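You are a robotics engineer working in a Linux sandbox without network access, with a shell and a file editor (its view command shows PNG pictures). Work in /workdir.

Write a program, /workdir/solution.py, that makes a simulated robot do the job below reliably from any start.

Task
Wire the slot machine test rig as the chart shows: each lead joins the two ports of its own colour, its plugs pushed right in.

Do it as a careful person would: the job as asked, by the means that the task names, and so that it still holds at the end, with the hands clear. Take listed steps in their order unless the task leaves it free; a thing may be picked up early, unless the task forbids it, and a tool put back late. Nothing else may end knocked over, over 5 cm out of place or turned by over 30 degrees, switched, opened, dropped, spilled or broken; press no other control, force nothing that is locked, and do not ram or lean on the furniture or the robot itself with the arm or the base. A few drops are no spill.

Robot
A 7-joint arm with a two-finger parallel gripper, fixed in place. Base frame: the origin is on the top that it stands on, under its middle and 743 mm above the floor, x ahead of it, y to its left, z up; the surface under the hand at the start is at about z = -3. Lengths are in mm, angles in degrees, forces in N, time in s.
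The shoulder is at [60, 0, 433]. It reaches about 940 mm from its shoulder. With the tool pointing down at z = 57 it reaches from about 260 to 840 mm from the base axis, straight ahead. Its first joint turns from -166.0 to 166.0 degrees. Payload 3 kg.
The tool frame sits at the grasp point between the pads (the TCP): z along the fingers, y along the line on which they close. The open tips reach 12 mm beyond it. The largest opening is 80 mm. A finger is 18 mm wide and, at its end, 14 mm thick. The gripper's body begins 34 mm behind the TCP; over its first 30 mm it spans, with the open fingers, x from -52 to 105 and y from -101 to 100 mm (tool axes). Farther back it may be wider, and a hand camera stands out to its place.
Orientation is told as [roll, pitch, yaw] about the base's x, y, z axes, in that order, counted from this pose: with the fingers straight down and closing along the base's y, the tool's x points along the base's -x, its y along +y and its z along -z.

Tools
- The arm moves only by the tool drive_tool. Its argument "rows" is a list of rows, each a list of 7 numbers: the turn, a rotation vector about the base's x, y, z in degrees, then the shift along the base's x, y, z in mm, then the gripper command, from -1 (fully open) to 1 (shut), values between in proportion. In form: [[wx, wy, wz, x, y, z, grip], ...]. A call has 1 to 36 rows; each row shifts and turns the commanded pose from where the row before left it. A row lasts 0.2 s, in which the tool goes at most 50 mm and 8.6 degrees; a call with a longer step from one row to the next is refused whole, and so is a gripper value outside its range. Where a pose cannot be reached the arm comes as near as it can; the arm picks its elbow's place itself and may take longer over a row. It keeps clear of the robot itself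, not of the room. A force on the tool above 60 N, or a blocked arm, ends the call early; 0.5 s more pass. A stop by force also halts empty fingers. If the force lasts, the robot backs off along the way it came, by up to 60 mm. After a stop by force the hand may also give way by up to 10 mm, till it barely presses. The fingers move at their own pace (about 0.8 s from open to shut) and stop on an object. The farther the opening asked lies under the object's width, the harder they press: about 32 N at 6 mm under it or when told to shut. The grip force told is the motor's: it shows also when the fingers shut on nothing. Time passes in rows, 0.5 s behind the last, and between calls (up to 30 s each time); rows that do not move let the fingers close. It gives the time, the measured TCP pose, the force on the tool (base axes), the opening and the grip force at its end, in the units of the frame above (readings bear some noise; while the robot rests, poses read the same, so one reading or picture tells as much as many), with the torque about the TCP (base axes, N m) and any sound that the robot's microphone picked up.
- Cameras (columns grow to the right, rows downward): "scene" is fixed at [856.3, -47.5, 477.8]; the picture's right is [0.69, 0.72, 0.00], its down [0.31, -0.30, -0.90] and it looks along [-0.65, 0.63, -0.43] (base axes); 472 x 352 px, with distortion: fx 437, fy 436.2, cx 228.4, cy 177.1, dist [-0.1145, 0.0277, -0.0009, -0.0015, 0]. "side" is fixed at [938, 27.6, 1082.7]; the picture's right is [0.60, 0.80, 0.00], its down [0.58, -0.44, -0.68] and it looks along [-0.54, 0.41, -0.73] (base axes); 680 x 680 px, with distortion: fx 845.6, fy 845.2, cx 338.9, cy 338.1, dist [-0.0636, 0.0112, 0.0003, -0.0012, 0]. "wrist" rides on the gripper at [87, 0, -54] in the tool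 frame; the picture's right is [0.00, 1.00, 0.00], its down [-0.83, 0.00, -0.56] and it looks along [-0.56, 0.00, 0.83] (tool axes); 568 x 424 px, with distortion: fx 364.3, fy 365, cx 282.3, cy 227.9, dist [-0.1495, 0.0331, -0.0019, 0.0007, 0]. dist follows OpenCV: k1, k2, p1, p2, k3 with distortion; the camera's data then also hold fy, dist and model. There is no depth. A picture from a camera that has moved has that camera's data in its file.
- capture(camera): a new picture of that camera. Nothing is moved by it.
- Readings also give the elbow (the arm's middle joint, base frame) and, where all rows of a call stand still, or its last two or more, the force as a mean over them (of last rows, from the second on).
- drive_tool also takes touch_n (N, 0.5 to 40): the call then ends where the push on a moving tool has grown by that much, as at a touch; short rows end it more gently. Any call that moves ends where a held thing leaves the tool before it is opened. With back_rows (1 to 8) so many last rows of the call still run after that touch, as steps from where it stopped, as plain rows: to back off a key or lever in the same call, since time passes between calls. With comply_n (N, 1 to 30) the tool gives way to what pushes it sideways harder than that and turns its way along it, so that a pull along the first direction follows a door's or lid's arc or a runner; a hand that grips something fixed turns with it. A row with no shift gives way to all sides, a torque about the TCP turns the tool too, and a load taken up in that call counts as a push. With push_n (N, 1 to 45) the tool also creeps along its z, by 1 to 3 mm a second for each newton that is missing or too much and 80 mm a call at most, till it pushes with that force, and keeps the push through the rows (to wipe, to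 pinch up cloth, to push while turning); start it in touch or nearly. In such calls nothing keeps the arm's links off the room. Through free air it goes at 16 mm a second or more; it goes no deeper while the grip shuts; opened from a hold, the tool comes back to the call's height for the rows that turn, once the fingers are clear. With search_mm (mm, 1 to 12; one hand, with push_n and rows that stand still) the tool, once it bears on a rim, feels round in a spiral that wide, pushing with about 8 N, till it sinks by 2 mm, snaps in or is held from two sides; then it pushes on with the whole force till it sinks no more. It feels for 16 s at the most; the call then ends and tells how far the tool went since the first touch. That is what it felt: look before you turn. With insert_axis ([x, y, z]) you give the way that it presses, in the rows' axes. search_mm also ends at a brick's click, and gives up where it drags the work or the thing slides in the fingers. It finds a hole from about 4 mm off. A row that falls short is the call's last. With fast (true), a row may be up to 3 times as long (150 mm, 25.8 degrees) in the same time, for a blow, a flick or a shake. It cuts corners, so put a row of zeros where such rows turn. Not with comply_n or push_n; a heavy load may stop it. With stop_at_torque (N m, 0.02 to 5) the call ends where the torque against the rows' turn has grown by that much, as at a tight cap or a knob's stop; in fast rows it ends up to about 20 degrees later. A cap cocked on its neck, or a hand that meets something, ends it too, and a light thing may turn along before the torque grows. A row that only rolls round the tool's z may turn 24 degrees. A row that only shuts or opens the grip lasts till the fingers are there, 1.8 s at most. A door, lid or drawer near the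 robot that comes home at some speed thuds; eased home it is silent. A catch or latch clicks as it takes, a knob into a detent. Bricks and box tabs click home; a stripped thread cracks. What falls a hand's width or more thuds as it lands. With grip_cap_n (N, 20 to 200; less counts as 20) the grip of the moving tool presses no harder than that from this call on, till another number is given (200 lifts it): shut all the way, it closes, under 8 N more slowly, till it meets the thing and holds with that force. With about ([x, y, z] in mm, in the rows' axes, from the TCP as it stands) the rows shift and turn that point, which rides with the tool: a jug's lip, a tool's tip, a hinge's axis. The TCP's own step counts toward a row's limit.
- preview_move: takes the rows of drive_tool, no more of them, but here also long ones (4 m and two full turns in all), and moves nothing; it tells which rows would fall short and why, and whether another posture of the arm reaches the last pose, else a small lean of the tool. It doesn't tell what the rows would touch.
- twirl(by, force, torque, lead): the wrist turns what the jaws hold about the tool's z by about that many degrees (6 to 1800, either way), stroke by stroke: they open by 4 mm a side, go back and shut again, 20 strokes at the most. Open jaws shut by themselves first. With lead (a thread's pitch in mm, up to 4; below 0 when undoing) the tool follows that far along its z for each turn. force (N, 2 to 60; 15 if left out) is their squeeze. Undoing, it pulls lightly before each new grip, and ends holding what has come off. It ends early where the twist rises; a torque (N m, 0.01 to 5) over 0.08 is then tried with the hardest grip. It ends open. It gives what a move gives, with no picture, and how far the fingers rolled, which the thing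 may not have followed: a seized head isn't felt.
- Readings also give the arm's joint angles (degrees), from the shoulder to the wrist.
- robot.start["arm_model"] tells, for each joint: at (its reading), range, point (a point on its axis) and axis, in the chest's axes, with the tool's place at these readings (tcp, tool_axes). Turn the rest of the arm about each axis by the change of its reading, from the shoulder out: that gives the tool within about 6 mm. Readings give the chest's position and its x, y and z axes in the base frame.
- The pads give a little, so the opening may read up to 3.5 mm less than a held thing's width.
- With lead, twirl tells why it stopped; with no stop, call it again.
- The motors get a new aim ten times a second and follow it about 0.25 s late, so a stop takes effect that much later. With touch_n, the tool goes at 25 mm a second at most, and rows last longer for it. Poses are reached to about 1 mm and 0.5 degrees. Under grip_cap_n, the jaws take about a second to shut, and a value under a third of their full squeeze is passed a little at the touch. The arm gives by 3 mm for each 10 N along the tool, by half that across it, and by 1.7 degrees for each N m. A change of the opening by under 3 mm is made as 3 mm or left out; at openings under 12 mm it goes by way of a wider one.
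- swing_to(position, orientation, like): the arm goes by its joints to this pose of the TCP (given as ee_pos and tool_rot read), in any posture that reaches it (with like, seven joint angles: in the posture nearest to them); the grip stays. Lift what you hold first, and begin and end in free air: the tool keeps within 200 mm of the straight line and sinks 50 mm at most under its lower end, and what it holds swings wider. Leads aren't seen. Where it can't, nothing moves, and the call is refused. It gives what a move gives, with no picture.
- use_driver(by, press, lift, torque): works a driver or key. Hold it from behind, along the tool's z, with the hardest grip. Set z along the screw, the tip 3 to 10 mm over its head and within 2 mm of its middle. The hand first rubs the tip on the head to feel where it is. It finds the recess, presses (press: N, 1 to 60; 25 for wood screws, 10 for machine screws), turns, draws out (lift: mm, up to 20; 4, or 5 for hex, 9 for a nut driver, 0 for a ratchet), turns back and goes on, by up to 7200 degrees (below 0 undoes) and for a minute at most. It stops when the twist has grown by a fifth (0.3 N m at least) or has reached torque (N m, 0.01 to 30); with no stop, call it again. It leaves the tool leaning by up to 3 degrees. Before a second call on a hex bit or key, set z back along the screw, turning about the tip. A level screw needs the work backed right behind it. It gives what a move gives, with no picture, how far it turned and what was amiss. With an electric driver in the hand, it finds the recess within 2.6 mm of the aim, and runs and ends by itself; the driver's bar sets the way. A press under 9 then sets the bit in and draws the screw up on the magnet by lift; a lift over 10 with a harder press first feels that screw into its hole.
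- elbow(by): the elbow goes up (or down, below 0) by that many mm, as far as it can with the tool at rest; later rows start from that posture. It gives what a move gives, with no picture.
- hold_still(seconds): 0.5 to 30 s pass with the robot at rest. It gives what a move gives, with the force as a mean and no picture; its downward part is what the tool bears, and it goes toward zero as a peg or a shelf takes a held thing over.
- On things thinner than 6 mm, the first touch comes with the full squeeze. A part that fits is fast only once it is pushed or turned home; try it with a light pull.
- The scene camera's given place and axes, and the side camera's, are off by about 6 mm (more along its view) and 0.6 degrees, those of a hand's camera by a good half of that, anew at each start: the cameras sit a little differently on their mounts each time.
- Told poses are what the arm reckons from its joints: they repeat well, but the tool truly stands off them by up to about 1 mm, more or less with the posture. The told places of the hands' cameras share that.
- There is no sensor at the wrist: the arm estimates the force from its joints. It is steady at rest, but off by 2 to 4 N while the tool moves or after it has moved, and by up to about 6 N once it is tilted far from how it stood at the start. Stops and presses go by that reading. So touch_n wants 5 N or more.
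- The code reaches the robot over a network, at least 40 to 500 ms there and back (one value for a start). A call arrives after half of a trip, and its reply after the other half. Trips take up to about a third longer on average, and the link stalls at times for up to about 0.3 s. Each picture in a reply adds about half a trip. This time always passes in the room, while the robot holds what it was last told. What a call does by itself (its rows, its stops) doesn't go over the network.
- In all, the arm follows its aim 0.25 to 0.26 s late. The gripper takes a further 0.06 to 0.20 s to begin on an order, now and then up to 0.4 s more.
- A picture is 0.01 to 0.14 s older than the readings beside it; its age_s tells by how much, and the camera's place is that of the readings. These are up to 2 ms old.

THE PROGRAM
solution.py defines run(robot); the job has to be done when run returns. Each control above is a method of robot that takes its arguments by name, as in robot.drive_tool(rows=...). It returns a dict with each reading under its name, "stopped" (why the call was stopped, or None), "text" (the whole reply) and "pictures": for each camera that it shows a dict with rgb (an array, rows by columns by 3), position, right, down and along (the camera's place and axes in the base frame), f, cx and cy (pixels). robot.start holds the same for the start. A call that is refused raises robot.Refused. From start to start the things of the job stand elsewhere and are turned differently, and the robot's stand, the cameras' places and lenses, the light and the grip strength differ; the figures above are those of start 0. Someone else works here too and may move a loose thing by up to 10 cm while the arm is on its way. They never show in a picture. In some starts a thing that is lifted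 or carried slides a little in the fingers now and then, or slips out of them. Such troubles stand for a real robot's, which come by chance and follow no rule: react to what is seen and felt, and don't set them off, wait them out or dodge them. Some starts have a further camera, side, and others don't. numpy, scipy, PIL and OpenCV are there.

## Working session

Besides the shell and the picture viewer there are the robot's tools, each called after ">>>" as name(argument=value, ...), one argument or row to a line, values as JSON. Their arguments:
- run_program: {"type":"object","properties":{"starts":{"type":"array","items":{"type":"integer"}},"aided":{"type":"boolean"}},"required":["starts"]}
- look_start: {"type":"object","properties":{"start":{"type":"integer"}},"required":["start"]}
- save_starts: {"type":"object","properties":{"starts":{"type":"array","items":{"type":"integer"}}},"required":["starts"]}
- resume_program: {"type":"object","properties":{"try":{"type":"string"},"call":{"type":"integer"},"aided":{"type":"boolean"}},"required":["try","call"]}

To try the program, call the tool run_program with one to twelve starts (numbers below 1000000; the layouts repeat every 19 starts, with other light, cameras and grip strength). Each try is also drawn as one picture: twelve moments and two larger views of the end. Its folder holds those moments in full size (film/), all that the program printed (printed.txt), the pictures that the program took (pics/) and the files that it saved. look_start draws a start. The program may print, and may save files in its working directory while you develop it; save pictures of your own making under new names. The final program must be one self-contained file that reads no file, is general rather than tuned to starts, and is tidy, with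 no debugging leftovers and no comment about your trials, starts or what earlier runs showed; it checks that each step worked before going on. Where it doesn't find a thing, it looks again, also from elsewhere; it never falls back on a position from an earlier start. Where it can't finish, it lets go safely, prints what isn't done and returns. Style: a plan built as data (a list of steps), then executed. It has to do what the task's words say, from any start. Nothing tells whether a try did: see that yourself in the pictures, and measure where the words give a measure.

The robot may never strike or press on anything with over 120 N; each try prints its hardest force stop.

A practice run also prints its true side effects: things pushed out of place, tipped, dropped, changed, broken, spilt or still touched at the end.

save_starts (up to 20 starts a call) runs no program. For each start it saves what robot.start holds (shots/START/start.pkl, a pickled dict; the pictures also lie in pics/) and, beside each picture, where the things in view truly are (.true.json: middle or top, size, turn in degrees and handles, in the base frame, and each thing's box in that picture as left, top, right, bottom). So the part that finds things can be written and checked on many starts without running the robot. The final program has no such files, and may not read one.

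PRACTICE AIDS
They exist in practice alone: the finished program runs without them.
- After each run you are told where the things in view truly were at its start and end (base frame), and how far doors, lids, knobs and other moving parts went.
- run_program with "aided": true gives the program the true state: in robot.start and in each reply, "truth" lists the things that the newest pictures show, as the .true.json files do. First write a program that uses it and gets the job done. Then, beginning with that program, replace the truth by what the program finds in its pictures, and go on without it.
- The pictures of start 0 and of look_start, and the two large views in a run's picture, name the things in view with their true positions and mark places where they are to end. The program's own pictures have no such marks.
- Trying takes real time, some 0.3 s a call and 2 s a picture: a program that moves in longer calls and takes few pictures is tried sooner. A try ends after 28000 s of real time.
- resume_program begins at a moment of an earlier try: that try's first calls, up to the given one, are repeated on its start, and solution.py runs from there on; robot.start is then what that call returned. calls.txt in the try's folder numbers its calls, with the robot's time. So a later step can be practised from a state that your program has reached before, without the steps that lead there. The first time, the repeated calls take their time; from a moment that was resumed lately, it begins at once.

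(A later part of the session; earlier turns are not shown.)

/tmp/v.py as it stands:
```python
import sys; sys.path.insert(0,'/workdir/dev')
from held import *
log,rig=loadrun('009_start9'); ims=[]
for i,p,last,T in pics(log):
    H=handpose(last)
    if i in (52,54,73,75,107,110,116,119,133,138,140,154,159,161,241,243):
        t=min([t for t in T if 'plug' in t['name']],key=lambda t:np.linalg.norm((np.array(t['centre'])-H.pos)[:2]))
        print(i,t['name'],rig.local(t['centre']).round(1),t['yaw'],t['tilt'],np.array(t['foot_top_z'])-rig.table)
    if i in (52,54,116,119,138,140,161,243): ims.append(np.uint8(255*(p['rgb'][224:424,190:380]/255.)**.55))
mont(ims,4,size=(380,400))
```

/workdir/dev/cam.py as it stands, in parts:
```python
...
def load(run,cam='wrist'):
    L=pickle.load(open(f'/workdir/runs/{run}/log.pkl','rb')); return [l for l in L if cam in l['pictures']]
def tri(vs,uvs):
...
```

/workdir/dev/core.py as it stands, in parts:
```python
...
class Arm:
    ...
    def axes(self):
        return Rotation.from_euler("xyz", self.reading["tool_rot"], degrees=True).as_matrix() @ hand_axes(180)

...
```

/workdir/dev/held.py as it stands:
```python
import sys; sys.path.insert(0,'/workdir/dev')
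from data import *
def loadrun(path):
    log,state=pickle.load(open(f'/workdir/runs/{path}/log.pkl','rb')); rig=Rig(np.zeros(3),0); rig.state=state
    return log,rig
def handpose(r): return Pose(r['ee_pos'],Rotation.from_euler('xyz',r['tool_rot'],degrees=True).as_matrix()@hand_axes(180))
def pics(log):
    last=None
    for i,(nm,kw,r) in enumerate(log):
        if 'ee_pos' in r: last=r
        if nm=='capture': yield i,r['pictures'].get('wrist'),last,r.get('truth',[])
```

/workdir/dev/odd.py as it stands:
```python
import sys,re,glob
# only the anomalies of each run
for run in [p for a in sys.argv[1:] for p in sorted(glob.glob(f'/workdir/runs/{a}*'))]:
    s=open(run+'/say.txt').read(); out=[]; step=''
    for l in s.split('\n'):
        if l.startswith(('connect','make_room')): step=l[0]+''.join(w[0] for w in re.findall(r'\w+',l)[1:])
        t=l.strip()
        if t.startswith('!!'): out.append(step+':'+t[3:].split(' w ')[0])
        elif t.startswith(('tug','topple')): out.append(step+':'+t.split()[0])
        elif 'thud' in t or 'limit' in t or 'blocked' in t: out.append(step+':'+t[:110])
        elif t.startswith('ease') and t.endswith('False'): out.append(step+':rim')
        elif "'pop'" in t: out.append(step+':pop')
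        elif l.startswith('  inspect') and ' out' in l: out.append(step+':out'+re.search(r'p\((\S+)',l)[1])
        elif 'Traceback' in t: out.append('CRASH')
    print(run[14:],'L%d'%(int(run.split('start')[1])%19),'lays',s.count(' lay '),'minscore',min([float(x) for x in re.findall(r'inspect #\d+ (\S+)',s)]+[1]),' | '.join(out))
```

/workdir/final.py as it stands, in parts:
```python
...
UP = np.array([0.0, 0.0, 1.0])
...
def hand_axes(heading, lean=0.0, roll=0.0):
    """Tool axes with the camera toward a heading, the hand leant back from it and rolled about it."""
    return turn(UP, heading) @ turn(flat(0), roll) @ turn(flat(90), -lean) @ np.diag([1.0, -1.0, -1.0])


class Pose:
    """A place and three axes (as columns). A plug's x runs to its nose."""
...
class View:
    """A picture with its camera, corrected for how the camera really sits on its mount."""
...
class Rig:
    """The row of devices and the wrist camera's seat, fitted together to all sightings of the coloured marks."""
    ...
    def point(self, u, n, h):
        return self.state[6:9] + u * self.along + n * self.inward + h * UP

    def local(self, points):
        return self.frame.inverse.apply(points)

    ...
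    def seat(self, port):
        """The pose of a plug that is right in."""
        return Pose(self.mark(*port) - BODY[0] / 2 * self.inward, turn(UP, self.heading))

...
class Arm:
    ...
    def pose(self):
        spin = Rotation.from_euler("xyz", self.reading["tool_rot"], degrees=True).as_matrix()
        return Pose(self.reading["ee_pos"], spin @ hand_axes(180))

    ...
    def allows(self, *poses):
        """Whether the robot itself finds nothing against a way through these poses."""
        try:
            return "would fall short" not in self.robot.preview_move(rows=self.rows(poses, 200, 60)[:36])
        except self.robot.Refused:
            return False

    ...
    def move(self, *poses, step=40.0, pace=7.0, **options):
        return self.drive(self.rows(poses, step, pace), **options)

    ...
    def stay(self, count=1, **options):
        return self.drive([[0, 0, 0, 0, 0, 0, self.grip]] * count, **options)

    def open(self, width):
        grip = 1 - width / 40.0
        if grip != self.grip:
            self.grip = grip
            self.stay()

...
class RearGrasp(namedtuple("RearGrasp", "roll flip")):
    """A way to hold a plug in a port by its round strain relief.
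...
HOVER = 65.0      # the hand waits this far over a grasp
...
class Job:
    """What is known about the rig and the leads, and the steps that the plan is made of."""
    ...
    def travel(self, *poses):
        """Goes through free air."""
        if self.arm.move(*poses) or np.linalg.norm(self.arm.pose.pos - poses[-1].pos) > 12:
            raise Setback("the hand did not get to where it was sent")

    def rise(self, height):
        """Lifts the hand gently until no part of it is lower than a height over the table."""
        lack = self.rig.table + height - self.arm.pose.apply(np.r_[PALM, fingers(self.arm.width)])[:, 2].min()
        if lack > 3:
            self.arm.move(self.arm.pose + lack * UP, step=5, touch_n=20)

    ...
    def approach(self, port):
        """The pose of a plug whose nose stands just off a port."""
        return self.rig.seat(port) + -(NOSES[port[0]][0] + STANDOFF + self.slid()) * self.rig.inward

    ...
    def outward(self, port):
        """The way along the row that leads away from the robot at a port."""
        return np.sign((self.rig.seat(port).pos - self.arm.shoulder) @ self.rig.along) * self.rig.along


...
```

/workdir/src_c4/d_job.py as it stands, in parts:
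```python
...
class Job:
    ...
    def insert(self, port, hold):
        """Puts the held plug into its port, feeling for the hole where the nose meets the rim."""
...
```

```bash
cd /workdir && python3 - <<'E'
import pickle
log,state=pickle.load(open('runs/040_start7613/log.pkl','rb'))
src=open('final.py').read()
src+='''

def run(robot):
    job=Job(robot); arm=job.arm
    state=np.array(%r)
    job.rig=rig=Rig(state[6:9],state[9]); rig.state=state
    J=lambda s: print(s, rig.local(arm.pose.pos).round(), np.round(arm.reading["joint angles"]))
    J("start")
    p0=arm.pose; r0=arm.reading
    hub=rig.seat(("blue","hub"))+ -6*rig.inward; far=("blue","unit")
    g=RearGrasp(-28,0)
    for mid in (14,0,None):
        if mid is not None:
            job.travel((hub+HOVER*UP)@RearGrasp(mid,0).hold); J("mid %%s"%%mid)
        job.travel((hub+HOVER*UP)@g.hold); J("hover")
        arm.move((hub+40*UP)@g.hold,step=4,touch_n=8); arm.stay(20); J("low")
        way=job.way(job.approach(("blue","hub")),job.approach(far))
        arm.move(*[(p+12*UP)@g.hold for p in way],step=5,pace=4,touch_n=14); J("far")
        print([k for k in arm.reading if k.startswith("out")], arm.reading["stopped"])
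        if mid is None: break
        for roll in (-20,-22,-24,-26,-28):
            gg=RearGrasp(roll,0)
            print(roll,[arm.allows((job.approach(far)+m*job.outward(far))@gg.hold) for m in (0,2,5,10)])
        job.travel(p0+100*UP); J("back")
        arm.reading=robot.swing_to(position=(p0.pos+100*UP).tolist(),orientation=r0["tool_rot"],like=r0["joint angles"]); J("swung")
        job.travel(p0); J("start")
    job.rise(150); J("risen")
    goal=Pose(rig.point(0,-110,340),hand_axes(rig.heading,20))
    rot=Rotation.from_matrix(goal.axes@hand_axes(180).T).as_euler("xyz",degrees=True)
    arm.reading=robot.swing_to(position=goal.pos.tolist(),orientation=rot.tolist(),like=[50,20,0,115,0,35,0]); J("swung")
    print(arm.reading["text"])
''' % (state.tolist(),)
open('solution.py','w').write(src)
E
```

```text
(no output)
```

>>> resume_program(
  try="040_start7613",
  call=122,
)

```text
start 7613: the program ran to its end; ended at 267 s after 65 calls; force stops 0; side effects: none; picture: runs/041_start7613/film.png
truly, at the start (base frame, mm): red lead middle [449.0, 293.0, -3.0]; red plug middle [308.0, 392.0, 3.0], turned 104.0 degrees; red plug middle [386.0, 138.0, 3.0], turned 122.0 degrees; yellow lead middle [391.0, 297.0, -1.0]; yellow plug middle [317.0, 337.0, 3.0], turned 99.0 degrees; yellow plug middle [326.0, 271.0, 3.0], turned 69.0 degrees; green lead middle [418.0, 544.0, -1.0]; green plug middle [344.0, 528.0, 3.0], turned 45.0 degrees; green plug middle [378.0, 631.0, 3.0], turned 61.0 degrees; blue lead middle [474.0, 514.0, -3.0]; blue plug middle [304.0, 452.0, 3.0], turned 48.0 degrees; blue plug middle [482.0, 687.0, 3.0], turned 48.0 degrees
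truly, at the end (base frame, mm): red lead middle [448.0, 293.0, -3.0]; red plug middle [308.0, 392.0, 3.0], turned 105.0 degrees; red plug middle [386.0, 138.0, 3.0], turned 122.0 degrees; yellow lead middle [391.0, 297.0, -1.0]; yellow plug middle [317.0, 337.0, 3.0], turned 99.0 degrees; yellow plug middle [326.0, 271.0, 3.0], turned 69.0 degrees; green lead middle [418.0, 544.0, -1.0]; green plug middle [344.0, 528.0, 3.0], turned 45.0 degrees; green plug middle [378.0, 631.0, 3.0], turned 61.0 degrees; blue lead middle [480.0, 485.0, 0.0]; blue plug middle [474.0, 478.0, 3.0], turned 41.0 degrees; blue plug middle [298.0, 461.0, 27.0], turned 81.0 degrees
truly, parts that move: white pizza box inner wall turns from 90 (shut) to 0 (open) degrees: 0 at the start, 0 to 0 on the way, 0 at the end
start [-43. -59. 117.] [  6.  38.  38. 136.  71.  26. -32.]
mid 14 [ 24. -49.  98.] [ 79.  39. -17. 118.  11.  38.  64.]
hover [ 23. -50. 100.] [ 26.  45.  33. 138.  18. -24.  37.]
low [ 22. -49.  73.] [ 26.  50.  32. 136.  17. -26.  36.]
far [340. -56.  73.] [69. 78. -2. 56. 22. 20. 60.]
[] None
-20 [False, False, False, False]
-22 [True, False, False, False]
-24 [True, True, True, False]
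-26 [True, True, True, False]
-28 [True, True, True, True]
back [-43. -58. 216.] [-27.  38.  70. 146.  38.  19.   0.]
swung [-43. -59. 217.] [ -8.  22.  53. 143.  64.  32. -17.]
start [-43. -58. 116.] [ -2.  43.  45. 136.  63.  21. -28.]
mid 0 [ 23. -49.  99.] [ 77.  36. -14. 128.  24.  19.  52.]
hover [ 23. -48.  98.] [ 23.  48.  38. 137.  26. -25.  27.]
low [ 22. -49.  74.] [ 22.  53.  37. 135.  24. -27.  27.]
far [340. -57.  75.] [71. 78. -5. 56. 27. 21. 57.]
[] None
-20 [False, False, False, False]
-22 [True, False, False, False]
-24 [True, True, False, False]
-26 [True, True, True, False]
-28 [True, True, True, True]
back [-43. -58. 216.] [-18.  29.  63. 144.  56.  26. -12.]
swung [-42. -59. 217.] [ -8.  22.  53. 143.  64.  33. -18.]
start [-43. -58. 116.] [ -1.  42.  45. 137.  64.  21. -28.]
hover [ 22. -49.  99.] [ 11.  59.  54. 132.  52. -33.  -6.]
low [ 22. -49.  73.] [ 15.  59.  47. 132.  41. -31.   5.]
far [341. -56.  74.] [ 75.  79. -12.  54.  39.  23.  52.]
[] None
risen [340. -56. 186.] [ 79.  62. -16.  68.  40.  27.  52.]
swung [  -0. -110.  340.] [ 83.  12. -37. 120.  26.  65.  42.]
clock: 266.5
ee_pos: [379.1, 423.0, 336.1]
tool_rot: [0.1, 19.9, -9.3]
wrist_force: [-0.5, -2.0, 2.8]
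torque: [0.34, 0.0, -0.09]
gripper_width: 79.9
gripper_force: 0.1
joint angles: [83.3, 11.5, -36.8, 119.7, 25.9, 65.1, 41.8]
elbow: [124.2, 121.0, 728.9]
chest position: [0.0, -0.0, 433.1]
chest axes: [[1.0, -0.0001, 0.0], [0.0001, 1.0, 0.0], [0.0, 0.0, 1.0]]
```

```bash
cd /workdir && sed -i "s/inspect #\\\\d+ (\\\\S+)/inspect #\\\\d+ ([\\\\d.-]+)/" dev/odd.py && grep -c "out of reach" runs/03[589]*/say.txt runs/040*/say.txt | grep -v ":0"; grep -h "out of reach" $(ls runs/03[89]*/say.txt runs/040*/say.txt | grep -v 7613) | cut -c1-260 | head -20; python3 dev/odd.py 039 040_start7615 040_start7617 040_start7618 | cut -c1-300; python3 dev/brief.py 040_start7601 | cut -c1-900;  python3 dev/brief.py 040_start7617 | cut -c1-900
```

```text
runs/040_start7613/say.txt:6
039_start7603 L3 lays 2 minscore 0.65 
039_start7605 L5 lays 1 minscore 0.7 
039_start7607 L7 lays 2 minscore 0.61 
039_start7608 L8 lays 0 minscore 0.55 
039_start7610 L10 lays 4 minscore 0.7 cbu:lay #56 the plug caught on something or slipped out
039_start7611 L11 lays 1 minscore 0.64 
039_start7614 L14 lays 0 minscore 0.7 
039_start7616 L16 lays 1 minscore 0.65 
040_start7615 L15 lays 1 minscore 0.68 
040_start7617 L17 lays 3 minscore 0.56 
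040_start7618 L18 lays 3 minscore 0.61 
== 040_start7601
  room1
[blue unit] | to(191 -65 h0) | pick (341 -47 h-5) G(14,-15,0,-4,0,0) ref x-0.7 s0.38 | lay | pick (192 -68 h22) G(22,0,0,-4,0,0) | hold #101 [0 -0.2 0] w 18.2 s0.85 | ease 13:6.3 | inspect #122 0.69 p(-17.8 -1.4 -0.0) [0 0 28] None | !! regrip #122 the plug fell out w 44.2 s0.69
[blue unit] | inspect #131 0.61 p(-18.1 -1.8 -0.1) [0 0 28] None | pick (25 -36 h30) G(38,0,0,-4,0,0) | hold #152 [-0 -0.4 0] w 18.2 s1.00 | ease 18:4.9 | inspect #174 0.88 p(-5.9 -1.7 -3.4) [0 -4 3] out | take P(25 -23 h3) R(-14,0) | out 8.0 8.0 | hold #200 [0 -0.8 -1.4] w 8.0 s1.00 [-0 0.4 1.1] w0 8.0 | ease 27:5.6 | push snap@38 | inspect #229 0.94 p(-0.8 0.7 -0.1)
  yh:28N yu:26N hold[0 -0.4 -1.3]s0.80 gu*:40N hold[0 -0.2 -1.3]s0.82 bh*:26N gh:31N rh:16N hold[-0 -0.3 1.6]s0.82 ru:18N 0.4 0.4 0.1 -0.0
[red unit]
  1.9 1.6 -0.7
[yellow hub]
[red hub]
[blue hub]
[green hub]
[red unit]
[yellow unit]
[green unit]
[blue unit]
[yellow hub]
[red hub]
[blue hub]
[green hub]
[red unit]
[yellow unit]
[green unit]
[blue unit]
cpu 49 grip 41.9
== 040_start7617
[blue unit] | to(141 -110 h0) | pick (291 -94 h-3) G(0,-9,0,-4,0,0) ref x0.4 s0.46 | lay | pick (141 -113 h18) G(22,0,0,-4,0,0) | hold #79 [0 0 0] w 18.2 s0.82 | ease 6:5.7 | inspect #96 0.56 p(-5.6 -2.6 0.2) [-0 4 7] out | take P(26 -22 h7) R(-18,0) | out 7.6 7.6 | hold #128 [0 -0 -0] w 7.6 s0.47 [0 0 0] w0 7.6 | ease 10:5.5 | push snap@16 | inspect #150 0.80 p(-1.0 1.5 0.1)
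  yh:12N hold[0 0.1 1.5]s0.77 ref x-0.5 s0.47 yu:13N bh:12N hold[0 0 2.4]s0.92 ref x-0.7 s0.00 gh*:15N gu:17N hold[0 0.5 -1.3]s0.98 rh:25N hold[0 -0.1 1.4]s0.95 ru*:16N -0.6 -0.1 0.4 -0.1
[red unit]
  1.4(s0.57) 0.3 -0.7
[yellow hub]
[red hub]
[blue hub]
[green hub]
[red unit]
[yellow unit]
[green unit]
[blue unit]
[yellow hub]
[red hub]
[blue hub]
[green hub]
[red unit]
[yellow unit]
[green unit]
[blue unit]
cpu 39 grip 49.6
```

```bash
cd /workdir && cat runs/040_start7617/printed.txt | head; grep -h -B3 -A1 "inspect" runs/040_start7617/say.txt | sed -n 1,24p | cut -c1-300; for r in runs/039* runs/040*; do echo $r $(awk '/^connect \[blue unit\]/{f=1;next} /^connect|^make_room/{f=0} f&&/^  inspect/' $r/say.txt | grep -v None | cut -c10-50 | tr '\n' '|' | cut -c1-200); done; cat dev/v.py
```

```text
All eight plugs are in.
    ref x0.1 s0.88
      hold #79 [0. 0. 0.] w 18.2 s0.82
      ease 4:6.8 6:6.4 6:5.7 = True
    inspect #96 0.56 p(-5.6 -2.6 0.2) [-0.  4.  7.] out 
    #97 preview row 4, 5 (row 4: the arm is stretched; short by 49.0 mm and 1.0 degrees; no clear posture 
--
    hold #128 [ 0. -0. -0.] w 7.6 s0.47 [0. 0. 0.] w0 7.6 
    ease 5:7.0 6:6.6 8:6.5 10:5.5 = True
  push 7:5.6 12:5.2 14:2.8 16:0.5snap 24:0.5 = None
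  inspect #150 0.80 p(-1.0 1.5 0.1)
overlook #153 redP(-0.9 -180.9 7.0 h-33) blueP(65.4 -28.5 7.0 h-9) greenP(118.0 -42.8 7.0 h-34) greenP(185.4 -74.4 7.0 h19)
--
    hold #173 [0.  0.1 1.5] w 18.2 s0.77
    ease 4:9.8 = True
  push 5:8.6 7:6.0 12:4.2 11:0.0snap 20:0.0 29:0.1 = None
  inspect #192 1.00 p(-0.6 0.3 0.1)
make_room [yellow unit]
--
    hold #206 [0.  0.1 0. ] w 18.2 s0.73
    ease 5:10.5 6:10.0 = True
  push 7:9.0 9:6.2 13:5.0 13:0.4snap 21:0.4 = None
  inspect #225 0.65 p(1.5 0.2 0.2)
make_room [blue hub]
--
runs/039_start7603 #114 0.72 p(1.2 0.2 0.1)| #440 0.80 p(1.4 0.2 -0.0)|
runs/039_start7605 #152 0.98 p(0.6 0.4 0.0)| #424 0.97 p(0.5 0.6 0.1)|
runs/039_start7607 #369 0.70 p(1.3 0.2 0.1)|
runs/039_start7608 #114 1.00 p(0.6 0.3 -0.0)| #380 0.70 p(1.3 0.4 -0.0)|
runs/039_start7610 #136 0.77 p(1.3 -0.4 -0.0)| #450 0.77 p(1.6 -0.4 -0.0)|
runs/039_start7611 #336 0.66 p(1.7 -0.2 0.1)|
runs/039_start7614 #131 0.78 p(0.2 0.1 -0.1)| #399 0.75 p(1.1 0.2 -0.1)|
runs/039_start7616 #113 0.67 p(0.7 0.2 -0.0)| #392 0.65 p(1.7 0.2 -0.0)|
runs/040_start7600 #176 0.77 p(1.0 -0.4 -0.0)| #454 0.90 p(0.8 -0.0 -0.0)|
runs/040_start7601 #229 0.94 p(-0.8 0.7 -0.1)| #555 0.90 p(-0.7 1.5 -0.1)|
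runs/040_start7602 #215 0.52 p(1.6 0.7 0.1)| #501 0.52 p(1.4 0.7 0.2)|
runs/040_start7604 #147 0.76 p(-0.4 0.5 -0.1)| #441 0.74 p(0.0 0.7 -0.0)|
runs/040_start7606 #330 0.70 p(1.0 -0.0 0.2)|
runs/040_start7609 #146 0.65 p(1.2 0.7 -0.1)| #458 0.73 p(-0.8 0.3 -0.1) [-0. 0. -4.]| #493 0.64 p(1.3 0.1 -0.1)|
runs/040_start7612 #247 0.65 p(1.1 0.2 0.1)| #549 0.75 p(-0.6 -0.3 0.0)|
runs/040_start7613
runs/040_start7615 #366 0.70 p(1.6 -0.4 0.0)|
runs/040_start7617 #150 0.80 p(-1.0 1.5 0.1)| #465 0.82 p(-0.7 2.1 0.0)|
runs/040_start7618 #145 0.67 p(2.0 0.0 -0.0)| #458 0.69 p(2.1 0.5 -0.0)|
import sys,pickle,cv2,numpy as np
# v.py RUN call call ... [RUN call ...] -> /tmp/a.png
ims=[]
for a in sys.argv[1:]:
    if '_' in a: log=pickle.load(open(f'/workdir/runs/{a}/log.pkl','rb'))[0]; continue
    cam='wrist'
    if a[-1] in 'sd': cam={'s':'scene','d':'side'}[a[-1]]; a=a[:-1]
    i=int(a)%len(log)
    while cam not in log[i][2].get('pictures',{}): i-=1
    im=cv2.resize(log[i][2]['pictures'][cam]['rgb'][...,::-1],(568,424)); cv2.putText(im,str(i),(5,20),0,0.6,(255,255,255),2); ims.append(im)
c=min(len(ims),2 if len(ims)<5 else 3)
while len(ims)%c: ims.append(ims[0]*0)
cv2.imwrite('/tmp/a.png',np.vstack([np.hstack(ims[i:i+c]) for i in range(0,len(ims),c)]))
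```

```bash
cd /workdir && cat > dev/zoom.py <<'E'
import sys,pickle
sys.path.insert(0,'/workdir')
from final import *
# zoom.py colour kind RUN:call ...
ims=[]
port=(sys.argv[1],sys.argv[2])
for a in sys.argv[3:]:
    run,i=a.split(':'); log,state=pickle.load(open(f'/workdir/runs/{run}/log.pkl','rb'))
    rig=Rig(state[6:9],state[9]); rig.state=state
    pic=log[int(i)][2]['pictures']['wrist']; v=View(pic,rig.mount)
    p=v.project(rig.seat(port).pos[None])
    p=np.array(p[0] if isinstance(p,tuple) else p).reshape(-1)[:2]
    im=cv2.getRectSubPix(np.ascontiguousarray(pic['rgb'][...,::-1]),(130,130),tuple(map(float,p)))
    im=cv2.resize(im,(390,390),interpolation=cv2.INTER_CUBIC)
    im=(255*(im/255.)**0.6).astype(np.uint8)
    cv2.putText(im,a,(5,20),0,0.6,(255,255,255),2); ims.append(im)
while len(ims)%3: ims.append(ims[0]*0)
cv2.imwrite('/tmp/a.png',np.vstack([np.hstack(ims[i:i+3]) for i in range(0,len(ims),3)]))
E
python3 dev/zoom.py blue unit 040_start7617:150 040_start7617:465 040_start7601:555 040_start7609:458 040_start7609:493 040_start7618:458
```

```text
Traceback (most recent call last):
  File "/workdir/dev/zoom.py", line 11, in <module>
    p=v.project(rig.seat(port).pos[None])
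      ^^^^^^^^^
AttributeError: 'View' object has no attribute 'project'
```

View /tmp/a.png

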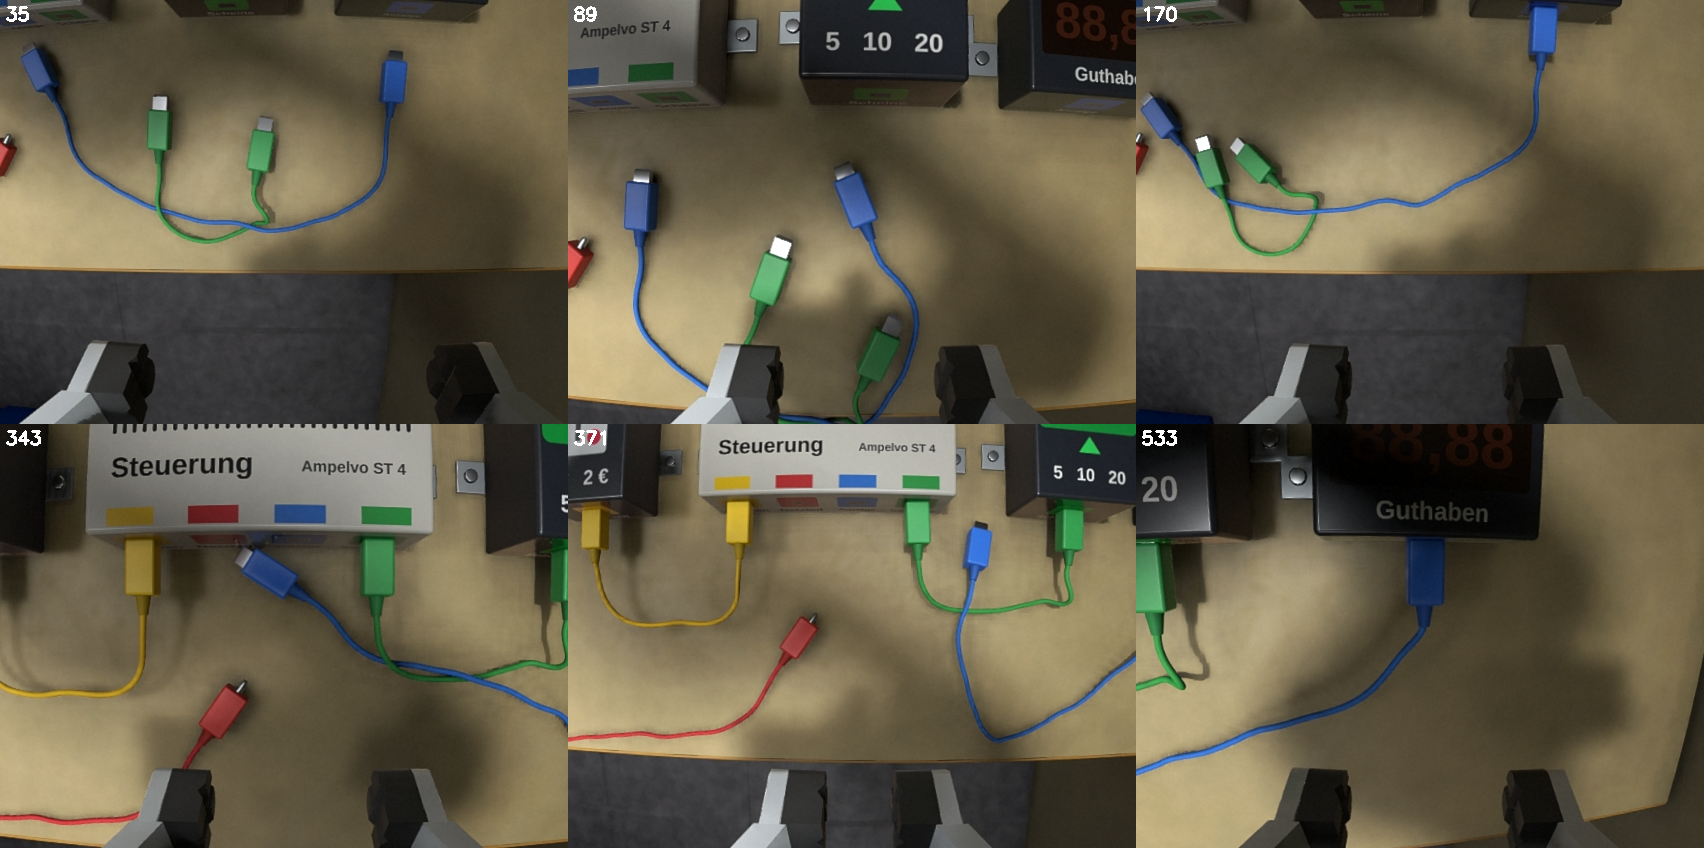

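```bash
cd /workdir && cat src/b_vision.py
```

```text
# ---------------------------------------------------------------- pictures

def opponent(rgb):
    """Brightness, red against green and warm against blue, on a log scale."""
    v = np.log(np.asarray(rgb, np.float32) + 12)
    return np.stack([v.mean(-1), v[..., 0] - v[..., 1], (v[..., 0] + v[..., 1]) / 2 - v[..., 2]], -1)


class View:
    """A picture with its camera, corrected for how the camera really sits on its mount."""

    def __init__(self, picture, mount=np.zeros(6)):
        self.rgb = picture["rgb"]
        u, _, vt = np.linalg.svd(np.array([picture["right"], picture["down"], picture["along"]], float))
        self.eye = np.array(picture["position"], float) + mount[:3] @ (u @ vt)
        self.axes = Rotation.from_rotvec(mount[3:], degrees=True).as_matrix() @ u @ vt
        self.focal = np.array([picture["f"], picture.get("fy", picture["f"])])
        self.centre = np.array([picture["cx"], picture["cy"]])
        self.dist = np.array(picture.get("dist", np.zeros(5)), float)
        self.tints = None

    def pixels(self, points):
        q = (np.asarray(points, float) - self.eye) @ self.axes.T
        depth = np.maximum(q[..., 2], 1e-3)
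        x, y = np.clip(q[..., 0] / depth, -1.3, 1.3), np.clip(q[..., 1] / depth, -1.3, 1.3)
        k1, k2, p1, p2, k3 = self.dist
        r = x * x + y * y
        gain = 1 + r * (k1 + r * (k2 + r * k3))
        bent = np.stack([x * gain + 2 * p1 * x * y + p2 * (r + 2 * x * x),
                         y * gain + p1 * (r + 2 * y * y) + 2 * p2 * x * y], -1)
        return bent * self.focal + self.centre

    def sample(self, image, points):
        px = self.pixels(points).astype(np.float32)
        height, width = image.shape[:2]
        inside = (px[..., 0] >= 0) & (px[..., 0] <= width - 1) & (px[..., 1] >= 0) & (px[..., 1] <= height - 1)
        return cv2.remap(image, px[..., 0], px[..., 1], cv2.INTER_LINEAR, borderMode=cv2.BORDER_REPLICATE), inside

    def tint(self, colour):
        """How far each pixel leans to a lead's colour."""
        if self.tints is None:
            light, red, warm = np.moveaxis(opponent(cv2.GaussianBlur(np.float32(self.rgb), (0, 0), 0.9)), -1, 0)
            self.tints = {
                "yellow": warm + 0.25 * (light - 4.5) - 2 * np.maximum(np.abs(red - 0.12) - 0.15, 0),
                "red": red,
                "blue": np.minimum(-warm, 0.5 * red - warm + 0.1),
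                "green": np.minimum(-red, warm - 0.5 * red + 0.1),
            }
        return self.tints[colour]

    def blank(self, colour, boxes):
        """Takes what some boxes hide out of a colour's picture."""
        mask = np.zeros(self.rgb.shape[:2], np.uint8)
        for box in boxes:
            points = box.pose.apply(skin(box.middle - box.half, box.middle + box.half, 5))
            sights = (points - self.eye) @ self.axes.T
            points = points[np.abs(sights[:, :2]).max(1) < 1.2 * sights[:, 2]]
            if len(points) > 2:
                cv2.fillConvexPoly(mask, cv2.convexHull(np.int32(self.pixels(points))), 1)
        self.tint(colour)[mask > 0] = np.nan


# ---------------------------------------------------------------- finding the rig

def rounded_box(grid, size, radius):
    q = np.abs(grid[..., :2]) - np.array(size) / 2 + radius
    distance = np.linalg.norm(np.maximum(q, 0), axis=-1) + np.minimum(q.max(-1), 0) - radius
    return np.clip(0.5 - distance / 0.8, 0, 1).astype(np.float32)


def peak(scores):
    """The best score and its place from the middle, to a part of a cell."""
    row, col = np.unravel_index(scores.argmax(), scores.shape)
    if row in (0, scores.shape[0] - 1) or col in (0, scores.shape[1] - 1):
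        return 0.0, np.zeros(2)
    offset = []
    for index, line in ((col, scores[row]), (row, scores[:, col])):
        a, b, c = line[index - 1:index + 2]
        offset.append(index + 0.5 * (a - c) / min(a - 2 * b + c, -1e-9) - (len(line) - 1) / 2)
    return float(scores.max()), np.array(offset)


def find_hub(view, centre, reach, step=4.0):
    """The place that looks most like the hub's top, as (score, middle of its face, heading)."""
    top = np.full((96, 196, 3), 225, np.uint8)
    top[58:88, 13:184] = 140
    top[33:42, 14:94] = 130
    for k, rgb in enumerate(COLOURS.values()):
        top[4:14, 12 + 48 * k:40 + 48 * k] = rgb
    weights = np.float32([1, 1.5, 1.5])
    pattern = cv2.GaussianBlur(opponent(top), (0, 0), 1.5) * weights
    pattern = cv2.resize(pattern, None, fx=1 / step, fy=1 / step, interpolation=cv2.INTER_AREA)
    image = opponent(cv2.GaussianBlur(view.rgb, (0, 0), 0.8)) * weights
    origin = np.array([centre[0], centre[1], HUB_HEIGHT])
    level, seen = view.sample(image, plane(origin, flat(0), flat(90), reach, reach, step))
    level = level + np.random.default_rng(0).normal(0, 0.04, level.shape).astype(np.float32)
    seen = cv2.erode(seen.astype(np.uint8), np.ones((15, 15), np.uint8))
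    size, middle = level.shape[0], (level.shape[0] - 1) / 2
    rows, cols = pattern.shape[:2]
    found = []
    for angle in range(0, 360, 4):
        spin = cv2.getRotationMatrix2D((middle, middle), angle, 1)
        turned = cv2.warpAffine(level, spin, (size, size), borderMode=cv2.BORDER_REFLECT)
        scores = cv2.matchTemplate(turned, pattern, cv2.TM_CCOEFF_NORMED)
        scores *= cv2.warpAffine(seen, spin, (size, size))[rows // 2:, cols // 2:][:scores.shape[0], :scores.shape[1]]
        _, score, _, (col, row) = cv2.minMaxLoc(scores)
        front = origin + step * turn(UP, angle) @ [col + (cols - 1) / 2 - middle, row - 0.5 - middle, 0]
        found.append((score, front * [1, 1, 0], angle + 90.0))
    return max(found, key=lambda hit: hit[0])


def find_mark(view, centre, right, up, colour, size, hole, reach, step=0.4):
    """The score and the pixel of a coloured tab, or of a port's field with its hole."""
    half = np.array(size) / 2 + 3
    grid = plane(np.zeros(3), flat(0), flat(90), *half, step)
    pattern = rounded_box(grid, size, 2.5 if hole else 0.5)
    if hole:
        pattern = pattern - rounded_box(grid, hole, 3.0 if hole[0] == hole[1] else 0.3)
    hue = opponent(COLOURS[colour])[1:]
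    image = opponent(view.rgb)[..., 1:] @ (hue / np.linalg.norm(hue))
    patch, seen = view.sample(image, plane(centre, right, up, *(half + reach), step))
    scores = cv2.matchTemplate(patch, pattern, cv2.TM_CCOEFF_NORMED)
    scores[cv2.matchTemplate(np.float32(~seen), np.ones_like(pattern), cv2.TM_CCORR) > 0.5] = 0
    score, offset = peak(scores)
    return score, view.pixels(centre + step * (offset[0] * right + offset[1] * up))


class Rig:
    """The row of devices and the wrist camera's seat, fitted together to all sightings of the coloured marks."""

    def __init__(self, front, heading):
        self.guess = np.r_[np.zeros(6), front, heading, np.zeros(8)]
        self.spread = np.r_[[4.0] * 3, [0.4] * 3, 30, 30, 12, 5, [25.0, 2.5] * 4]
        self.state = self.guess.copy()
        self.sightings = []

    mount = property(lambda self: self.state[:6])
    heading = property(lambda self: self.state[9])
    frame = property(lambda self: Pose(self.state[6:9], turn(UP, self.heading - 90)))
    table = property(lambda self: self.state[8])
    along = property(lambda self: flat(self.heading - 90))
    inward = property(lambda self: flat(self.heading))

    def point(self, u, n, h):
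        return self.state[6:9] + u * self.along + n * self.inward + h * UP

    def local(self, points):
        return self.frame.inverse.apply(points)

    def mark(self, colour, kind):
        if kind == "tab":
            return self.point(PORTS[colour, "hub"], TAB_SETBACK, HUB_HEIGHT)
        shift = self.state[10:].reshape(4, 2)[list(COLOURS).index(colour)] * (kind == "unit")
        return self.point(PORTS[colour, kind] + shift[0], shift[1], PORT_HEIGHT)

    def seat(self, port):
        """The pose of a plug that is right in."""
        return Pose(self.mark(*port) - BODY[0] / 2 * self.inward, turn(UP, self.heading))

    def overhang(self, port, place):
        """How far a port's plug and cable, once they are in, are in the way of fingers at a place: 0 to 1."""
        mate = PORTS[port[0], "hub"] + PORTS[port[0], "unit"] - PORTS[port]
        path = CABLE_BEND * [np.sign(mate - PORTS[port]), 1] + [PORTS[port], 0]
        return float(np.clip((55 - np.linalg.norm(path - self.local(place)[:2], axis=1).min()) / 20, 0, 1))

    def boxes(self):
        """The devices and the chart behind them."""
        boxes = [Box(self.frame, (-300, 110, -50), (300, 400, 280))]
        for name, (width, depth, height) in DEVICES.items():
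            u, n, _ = np.zeros(3) if name == "hub" else self.local(self.mark(name, "unit"))
            boxes.append(Box(self.frame, (u - width / 2 - 3, n, -50), (u + width / 2 + 3, n + depth, height + 2)))
        return boxes

    def sight(self, picture, colour, kind, reach):
        shape = (self.inward, colour, TAB, None) if kind == "tab" else (UP, colour, FIELD, HOLES[colour])
        score, pixel = find_mark(View(picture, self.mount), self.mark(colour, kind), self.along, *shape, reach)
        if score > 0.58:
            self.sightings.append((picture, colour, kind, pixel))
        return score > 0.58

    def misfit(self, state):
        self.state = state
        pictures = {id(sighting[0]): sighting[0] for sighting in self.sightings}
        views = {key: View(picture, self.mount) for key, picture in pictures.items()}
        errors = [views[id(picture)].pixels(self.mark(colour, kind)) - pixel
                  for picture, colour, kind, pixel in self.sightings]
        return np.concatenate(errors + [0.5 * (state - self.guess) / self.spread])

    def solve(self):
        self.state = least_squares(self.misfit, self.state, loss="soft_l1", x_scale=self.spread).x


# ---------------------------------------------------------------- finding plugs

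Plug = namedtuple("Plug", "colour pose view", defaults=[None])

# How far a plug may be off its guessed pose: along and about its own x, y and z, turning about x = pivot.
# Only the outline ahead of x = rear counts.
Freedom = namedtuple("Freedom", "spread pivot rear")
LYING = Freedom((8, 8, 0.5, 1, 1, 25), 0, -30)
TIPPED = Freedom((8, 8, 1, 15, 3, 25), 0, -30)
RAISED = Freedom((3, 3, 3, 6, 10, 5), 15, -30)
TAKEN = Freedom((4, 1.5, 0.05, 0.1, 0.1, 1.5), 0, -8)
HELD = Freedom((0.05, 1.5, 4, 1, 0.1, 1.5), 0, -8)
HELD_BEHIND = Freedom((0.3, 1, 0.6, 1, 4, 4), -19, -18)
PLUGGED = Freedom((6, 2, 0.3, 0.3, 0.3, 4), 0, -30)
HANGING = Freedom((4, 1.5, 2, 0.5, 8, 6), 22, -30)


def plug_parts(colour):
    """Corner points of a plug's three convex parts: rounded body, strain relief and nose."""
    octant = np.array([v for v in np.ndindex(3, 3, 3) if max(v) == 2], float)
    body = SIGNS[:, None] * (BODY / 2 - 2 + 2 * octant / np.linalg.norm(octant, axis=1, keepdims=True))
    ring = np.array([[0, *flat(angle)[:2]] for angle in range(0, 360, 30)])
    relief = np.r_[4.5 * ring - [16, 0, 0], 2.75 * ring - [29, 0, 0]]
    nose = SIGNS * np.array(NOSES[colour]) / 2 + [(BODY[0] + NOSES[colour][0]) / 2, 0, 0]
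    return body.reshape(-1, 3), relief, nose


def plug_boxes(plug):
    return [Box(plug.pose, part.min(0) - 30 * UP, part.max(0)) for part in plug_parts(plug.colour)]


def contour(view, pose, colour):
    """Points of a plug that lie on its coloured outline in a view, and the outward directions in the picture."""
    parts = plug_parts(colour)
    pixels = [view.pixels(pose.apply(part)).astype(np.float32) for part in parts]
    hulls = [cv2.convexHull(px, returnPoints=False)[:, 0] for px in pixels]
    facing = pose.inverse.apply(view.eye)[0] > BODY[0] / 2
    points, normals = [], []
    for k, count, covers in ((0, 60, (1, 2) if facing else (1,)), (1, 20, (0,))):
        loop = np.r_[hulls[k], hulls[k][0]]
        sides = np.diff(pixels[k][loop], axis=0)
        run = np.r_[0, np.cumsum(np.linalg.norm(sides, axis=1) + 1e-6)]
        stops = np.linspace(0, run[-1], count, endpoint=False)
        spots = np.stack([np.interp(stops, run, column) for column in parts[k][loop].T], 1)
        keep = spots[:, 0] > -28
        for other in covers:
            shape = pixels[other][hulls[other]]
            keep &= [cv2.pointPolygonTest(shape, px.tolist(), True) < -1.5 for px in view.pixels(pose.apply(spots))]
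        points.append(spots[keep])
        normals.append(sides[np.searchsorted(run, stops[keep], "right") - 1, ::-1] * [1, -1])
    if facing:
        _, width, height = NOSES[colour]
        root = np.array([[BODY[0] / 2, y, height / 2] for y in range(-4, 5, 2) if abs(y) < width / 2 - 1])
        across = view.pixels(pose.apply(root + [0, 1, 0])) - view.pixels(pose.apply(root))
        points.append(root)
        normals.append(across[:, ::-1] * [-1, 1])
    normals = np.concatenate(normals)
    return np.concatenate(points), normals / (np.linalg.norm(normals, axis=1, keepdims=True) + 1e-9)


def edges(image, pixels, normals, reach):
    """Where an image falls off most along each direction, and by how much (nan outside the picture)."""
    offsets = np.arange(-reach - 2, reach + 2.01, 0.5)
    spots = (pixels[:, None] + offsets[:, None] * normals[:, None]).astype(np.float32)
    profile = cv2.remap(image, spots[..., 0], spots[..., 1], cv2.INTER_LINEAR, borderValue=np.nan)
    fall = np.nan_to_num(profile[:, :-4] - profile[:, 4:])
    index = 1 + (fall * np.exp(-0.5 * (offsets[2:-2] / (reach + 1)) ** 2))[:, 1:-1].argmax(1)
    before, best, after = (fall[np.arange(len(fall)), index + k] for k in (-1, 0, 1))
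    shift = np.clip(0.5 * (before - after) / np.minimum(before - 2 * best + after, -1e-6), -1, 1)
    return offsets[2:-2][index] + 0.5 * shift, np.where(np.isnan(profile).any(1), np.nan, best)


def fit_plug(views, colour, guess, freedom):
    """Lays a plug's outline on pictures. Gives the share of it that was found, and the pose."""
    change, spread = np.zeros(6), np.array(freedom.spread, float)
    for margin in (6, 5, 3, 2, 1.5):
        pose, *nearby = (guess.nudged(change + step, freedom.pivot) for step in 0.1 * np.eye(7, 6, -1))
        sightings = []
        for view in views:
            points, normals = contour(view, pose, colour)
            points, normals = points[points[:, 0] > freedom.rear], normals[points[:, 0] > freedom.rear]
            if len(points) < 15:
                return 0.0, guess
            reach = margin * view.focal[0] / np.linalg.norm(guess.pos - view.eye)
            pixels = view.pixels(pose.apply(points))
            offset, fall = edges(view.tint(colour), pixels, normals, max(2.0, reach))
            if np.isfinite(fall).sum() < 15:
                return 0.0, guess
            moved = np.array([view.pixels(other.apply(points)) for other in nearby])
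            sightings.append((points, offset, fall, ((moved - pixels) * normals).sum(2).T / 0.1))
        points, offset, fall, slopes = map(np.concatenate, zip(*sightings))
        trust = weight = np.clip(np.nan_to_num(fall) / max(0.6 * np.nanmedian(fall), 0.07), 0, 1) ** 2
        for _ in range(5):
            step = np.linalg.solve(slopes.T * trust @ slopes + np.diag(spread ** -2),
                                   slopes.T * trust @ offset - change / spread ** 2)
            miss = (offset - slopes @ step) / (0.5 + 0.15 * reach)
            trust = weight / (1 + miss ** 2)
        change += step
    seen = np.isfinite(fall)
    found, (x, y, _) = (weight * (np.abs(miss) < 2))[seen], points[seen].T
    zones = [x < -18, (x > -18) & (x < -14), (np.abs(x) < 14) & (y > 0), (np.abs(x) < 14) & (y < 0), x > 14]
    shares = [found[zone].mean() for zone in zones if zone.any()]
    return float(np.mean(shares) + min(shares)) / 2, guess.nudged(change, freedom.pivot)


def best_fit(views, colour, guesses, freedom):
    return max((fit_plug(views, colour, guess, freedom) for guess in guesses), key=lambda fit: fit[0])


def fit_lying(view, colour, guesses):
    """Fits a plug on the table, flat or tipped toward its side. Gives the score and its pose as if it lay flat."""
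    score, pose = best_fit([view], colour, guesses, LYING)
    if score < 0.7:
        tipped = [guess.nudged(np.r_[0, 0, 3, roll, 0, 0]) for guess in guesses for roll in (90, 35, -35)]
        other_score, other = best_fit([view], colour, tipped, TIPPED)
        if other_score - 0.1 > score:
            score, pose = other_score - 0.1, other
    return score, Pose([*pose.pos[:2], guesses[0].pos[2]], turn(UP, pose.heading))


def fit_raised(views, colour, pose):
    """A plug may lie on another or be propped up by its cable. Gives that pose if it fits clearly better, or None."""
    guesses = [pose.nudged(np.r_[0, 0, lift, 0, pitch, 0], RAISED.pivot)
               for lift, pitch in ((0, 8), (14, 0), (14, -20))]
    score, other = fit_plug(views, colour, best_fit(views, colour, guesses, RAISED)[1], RAISED)
    differs = abs(other.pitch) > 7 or other.pos[2] > pose.pos[2] + 3.5
    if differs and other.pos[2] > pose.pos[2] and score > max(fit_plug(views, colour, pose, LYING)[0] + 0.07, 0.5):
        return Pose(other.pos, turn(UP, other.heading) @ turn(flat(90), other.pitch))
    return None


class Overview:
    """One picture laid flat on the table: the plugs that lie there and the spots that each lead covers."""

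    STEP = 1.5

    def __init__(self, view, rig, hidden):
        self.view = view
        height = view.eye[2] - rig.table
        centre = view.eye - view.axes[2] * height / min(view.axes[2, 2], -0.5)
        reach = min(height, 300)
        self.grid = plane(np.r_[centre[:2], rig.table + 6], flat(0), flat(90), reach, reach, self.STEP)
        inward = rig.local(self.grid)[..., 1]
        seen = np.uint8(view.sample(view.rgb, self.grid)[1] & (inward < 40))
        for box in hidden:
            rays = np.maximum(box.corners, [-np.inf, -np.inf, rig.table]) - view.eye
            shadow = view.eye + rays * (6 - height) / np.minimum(rays[:, 2:], -10)
            cv2.fillConvexPoly(seen, cv2.convexHull(np.int32((shadow - self.grid[0, 0])[:, :2] / self.STEP)), 0)
        self.seen = seen > 0
        self.covered, self.plugs = {}, {}
        disc = cv2.getStructuringElement(cv2.MORPH_ELLIPSE, (7, 7))
        top = self.seen & (inward > -200)
        for colour, least in (("yellow", 0.1), ("red", 0.12), ("blue", -0.1), ("green", -0.1)):
            image = view.sample(view.tint(colour), self.grid)[0]
            ground = cv2.medianBlur(np.uint8(np.clip(100 * (image + 1), 0, 255)), 45) / 100 - 1
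            ground = np.maximum(ground, max(least, np.median(image[top]) if top.any() else least))
            rise = np.float32(np.maximum(image - ground, 0) * (self.seen & (image > least + 0.25)))
            self.covered[colour] = rise > 0.25
            solid = cv2.morphologyEx(rise, cv2.MORPH_OPEN, disc) * (inward > -APRON)
            self.plugs[colour] = self.fit_blobs(colour, solid)

    def fit_blobs(self, colour, solid):
        bumps = cv2.GaussianBlur(np.minimum(solid, 0.5), (0, 0), 6 / self.STEP)
        found = []
        for _ in range(5):
            row, col = np.unravel_index(bumps.argmax(), bumps.shape)
            if bumps[row, col] < 0.08:
                break
            cv2.circle(bumps, (int(col), int(row)), int(20 / self.STEP), 0, -1)
            near = np.linalg.norm(self.grid - self.grid[row, col], axis=-1) < 24
            blob = self.grid[near & (solid > solid[row, col] / 2)]
            if len(blob) < 20:
                continue
            heading = bearing(np.linalg.eigh(np.cov(blob.T))[1][:, -1])
            fits = []
            for extras in ((0, 180), (45, 90, 135, 225, 270, 315)):
                if all(score < 0.7 for score, _ in fits):
                    guesses = [Pose(blob.mean(0) + UP, turn(UP, heading + extra)) for extra in extras]
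                    fits.append(fit_lying(self.view, colour, guesses))
            found.append(max(fits, key=lambda fit: fit[0]))
        plugs = []
        for score, pose in sorted(found, key=lambda fit: -fit[0]):
            if score > 0.48 and all(np.linalg.norm(pose.pos - other.pose.pos) > 15 for other in plugs):
                plugs.append(Plug(colour, pose, self.view))
        return plugs

    def level(self, z):
        """The points at another height that the camera sees in line with the grid's."""
        rays = self.grid - self.view.eye
        return self.view.eye + rays * (z - self.view.eye[2]) / rays[..., 2:]

    def lookup(self, mask, points):
        """Which points lie on a mask, as the camera sees them."""
        corner, rays = self.grid[0, 0] - self.view.eye, points - self.view.eye
        cells = np.round((rays * corner[2] / rays[..., 2:] - corner)[..., :2] / self.STEP).astype(int)
        inside = ((cells >= 0) & (cells < len(mask))).all(-1)
        cells = np.clip(cells, 0, len(mask) - 1)
        return mask[cells[..., 1], cells[..., 0]] * inside

    def trace(self, plug):
        """Points along a plug's cable, as far as it can be followed."""
        ridge = cv2.GaussianBlur(np.float32(self.covered[plug.colour]), (0, 0), 1.5)
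        ray = plug.pose.apply([-26, 0, 0]) - self.view.eye
        course = [self.view.eye + ray * (self.grid[0, 0, 2] - 4 - self.view.eye[2]) / ray[2]]
        heading, bends, lost = plug.pose.heading + 180, np.arange(-40, 41, 5), 0
        while len(course) < 130 and lost < 6:
            probes = course[-1] + np.multiply.outer([6, 6, 11, 16], [flat(heading + bend) for bend in bends])
            marks = self.lookup(ridge, probes).mean(0) * np.cos(np.radians(bends))
            lost = 0 if marks.max() > 0.08 else lost + 1
            heading += 0 if lost else bends[marks.argmax()]
            course.append(course[-1] + 6 * flat(heading))
        return np.array(course[:len(course) - lost])

    def others(self, colour):
        """The spots covered by the leads of the other colours."""
        return np.any([mask for other, mask in self.covered.items() if other != colour], 0)
```

```bash
cd /workdir && sed -i 's/v.project/v.pixels/' dev/zoom.py && python3 dev/zoom.py blue unit 040_start7617:150 040_start7617:465 040_start7601:555 040_start7609:458 040_start7609:493 040_start7618:458
```

```text
(no output)
```

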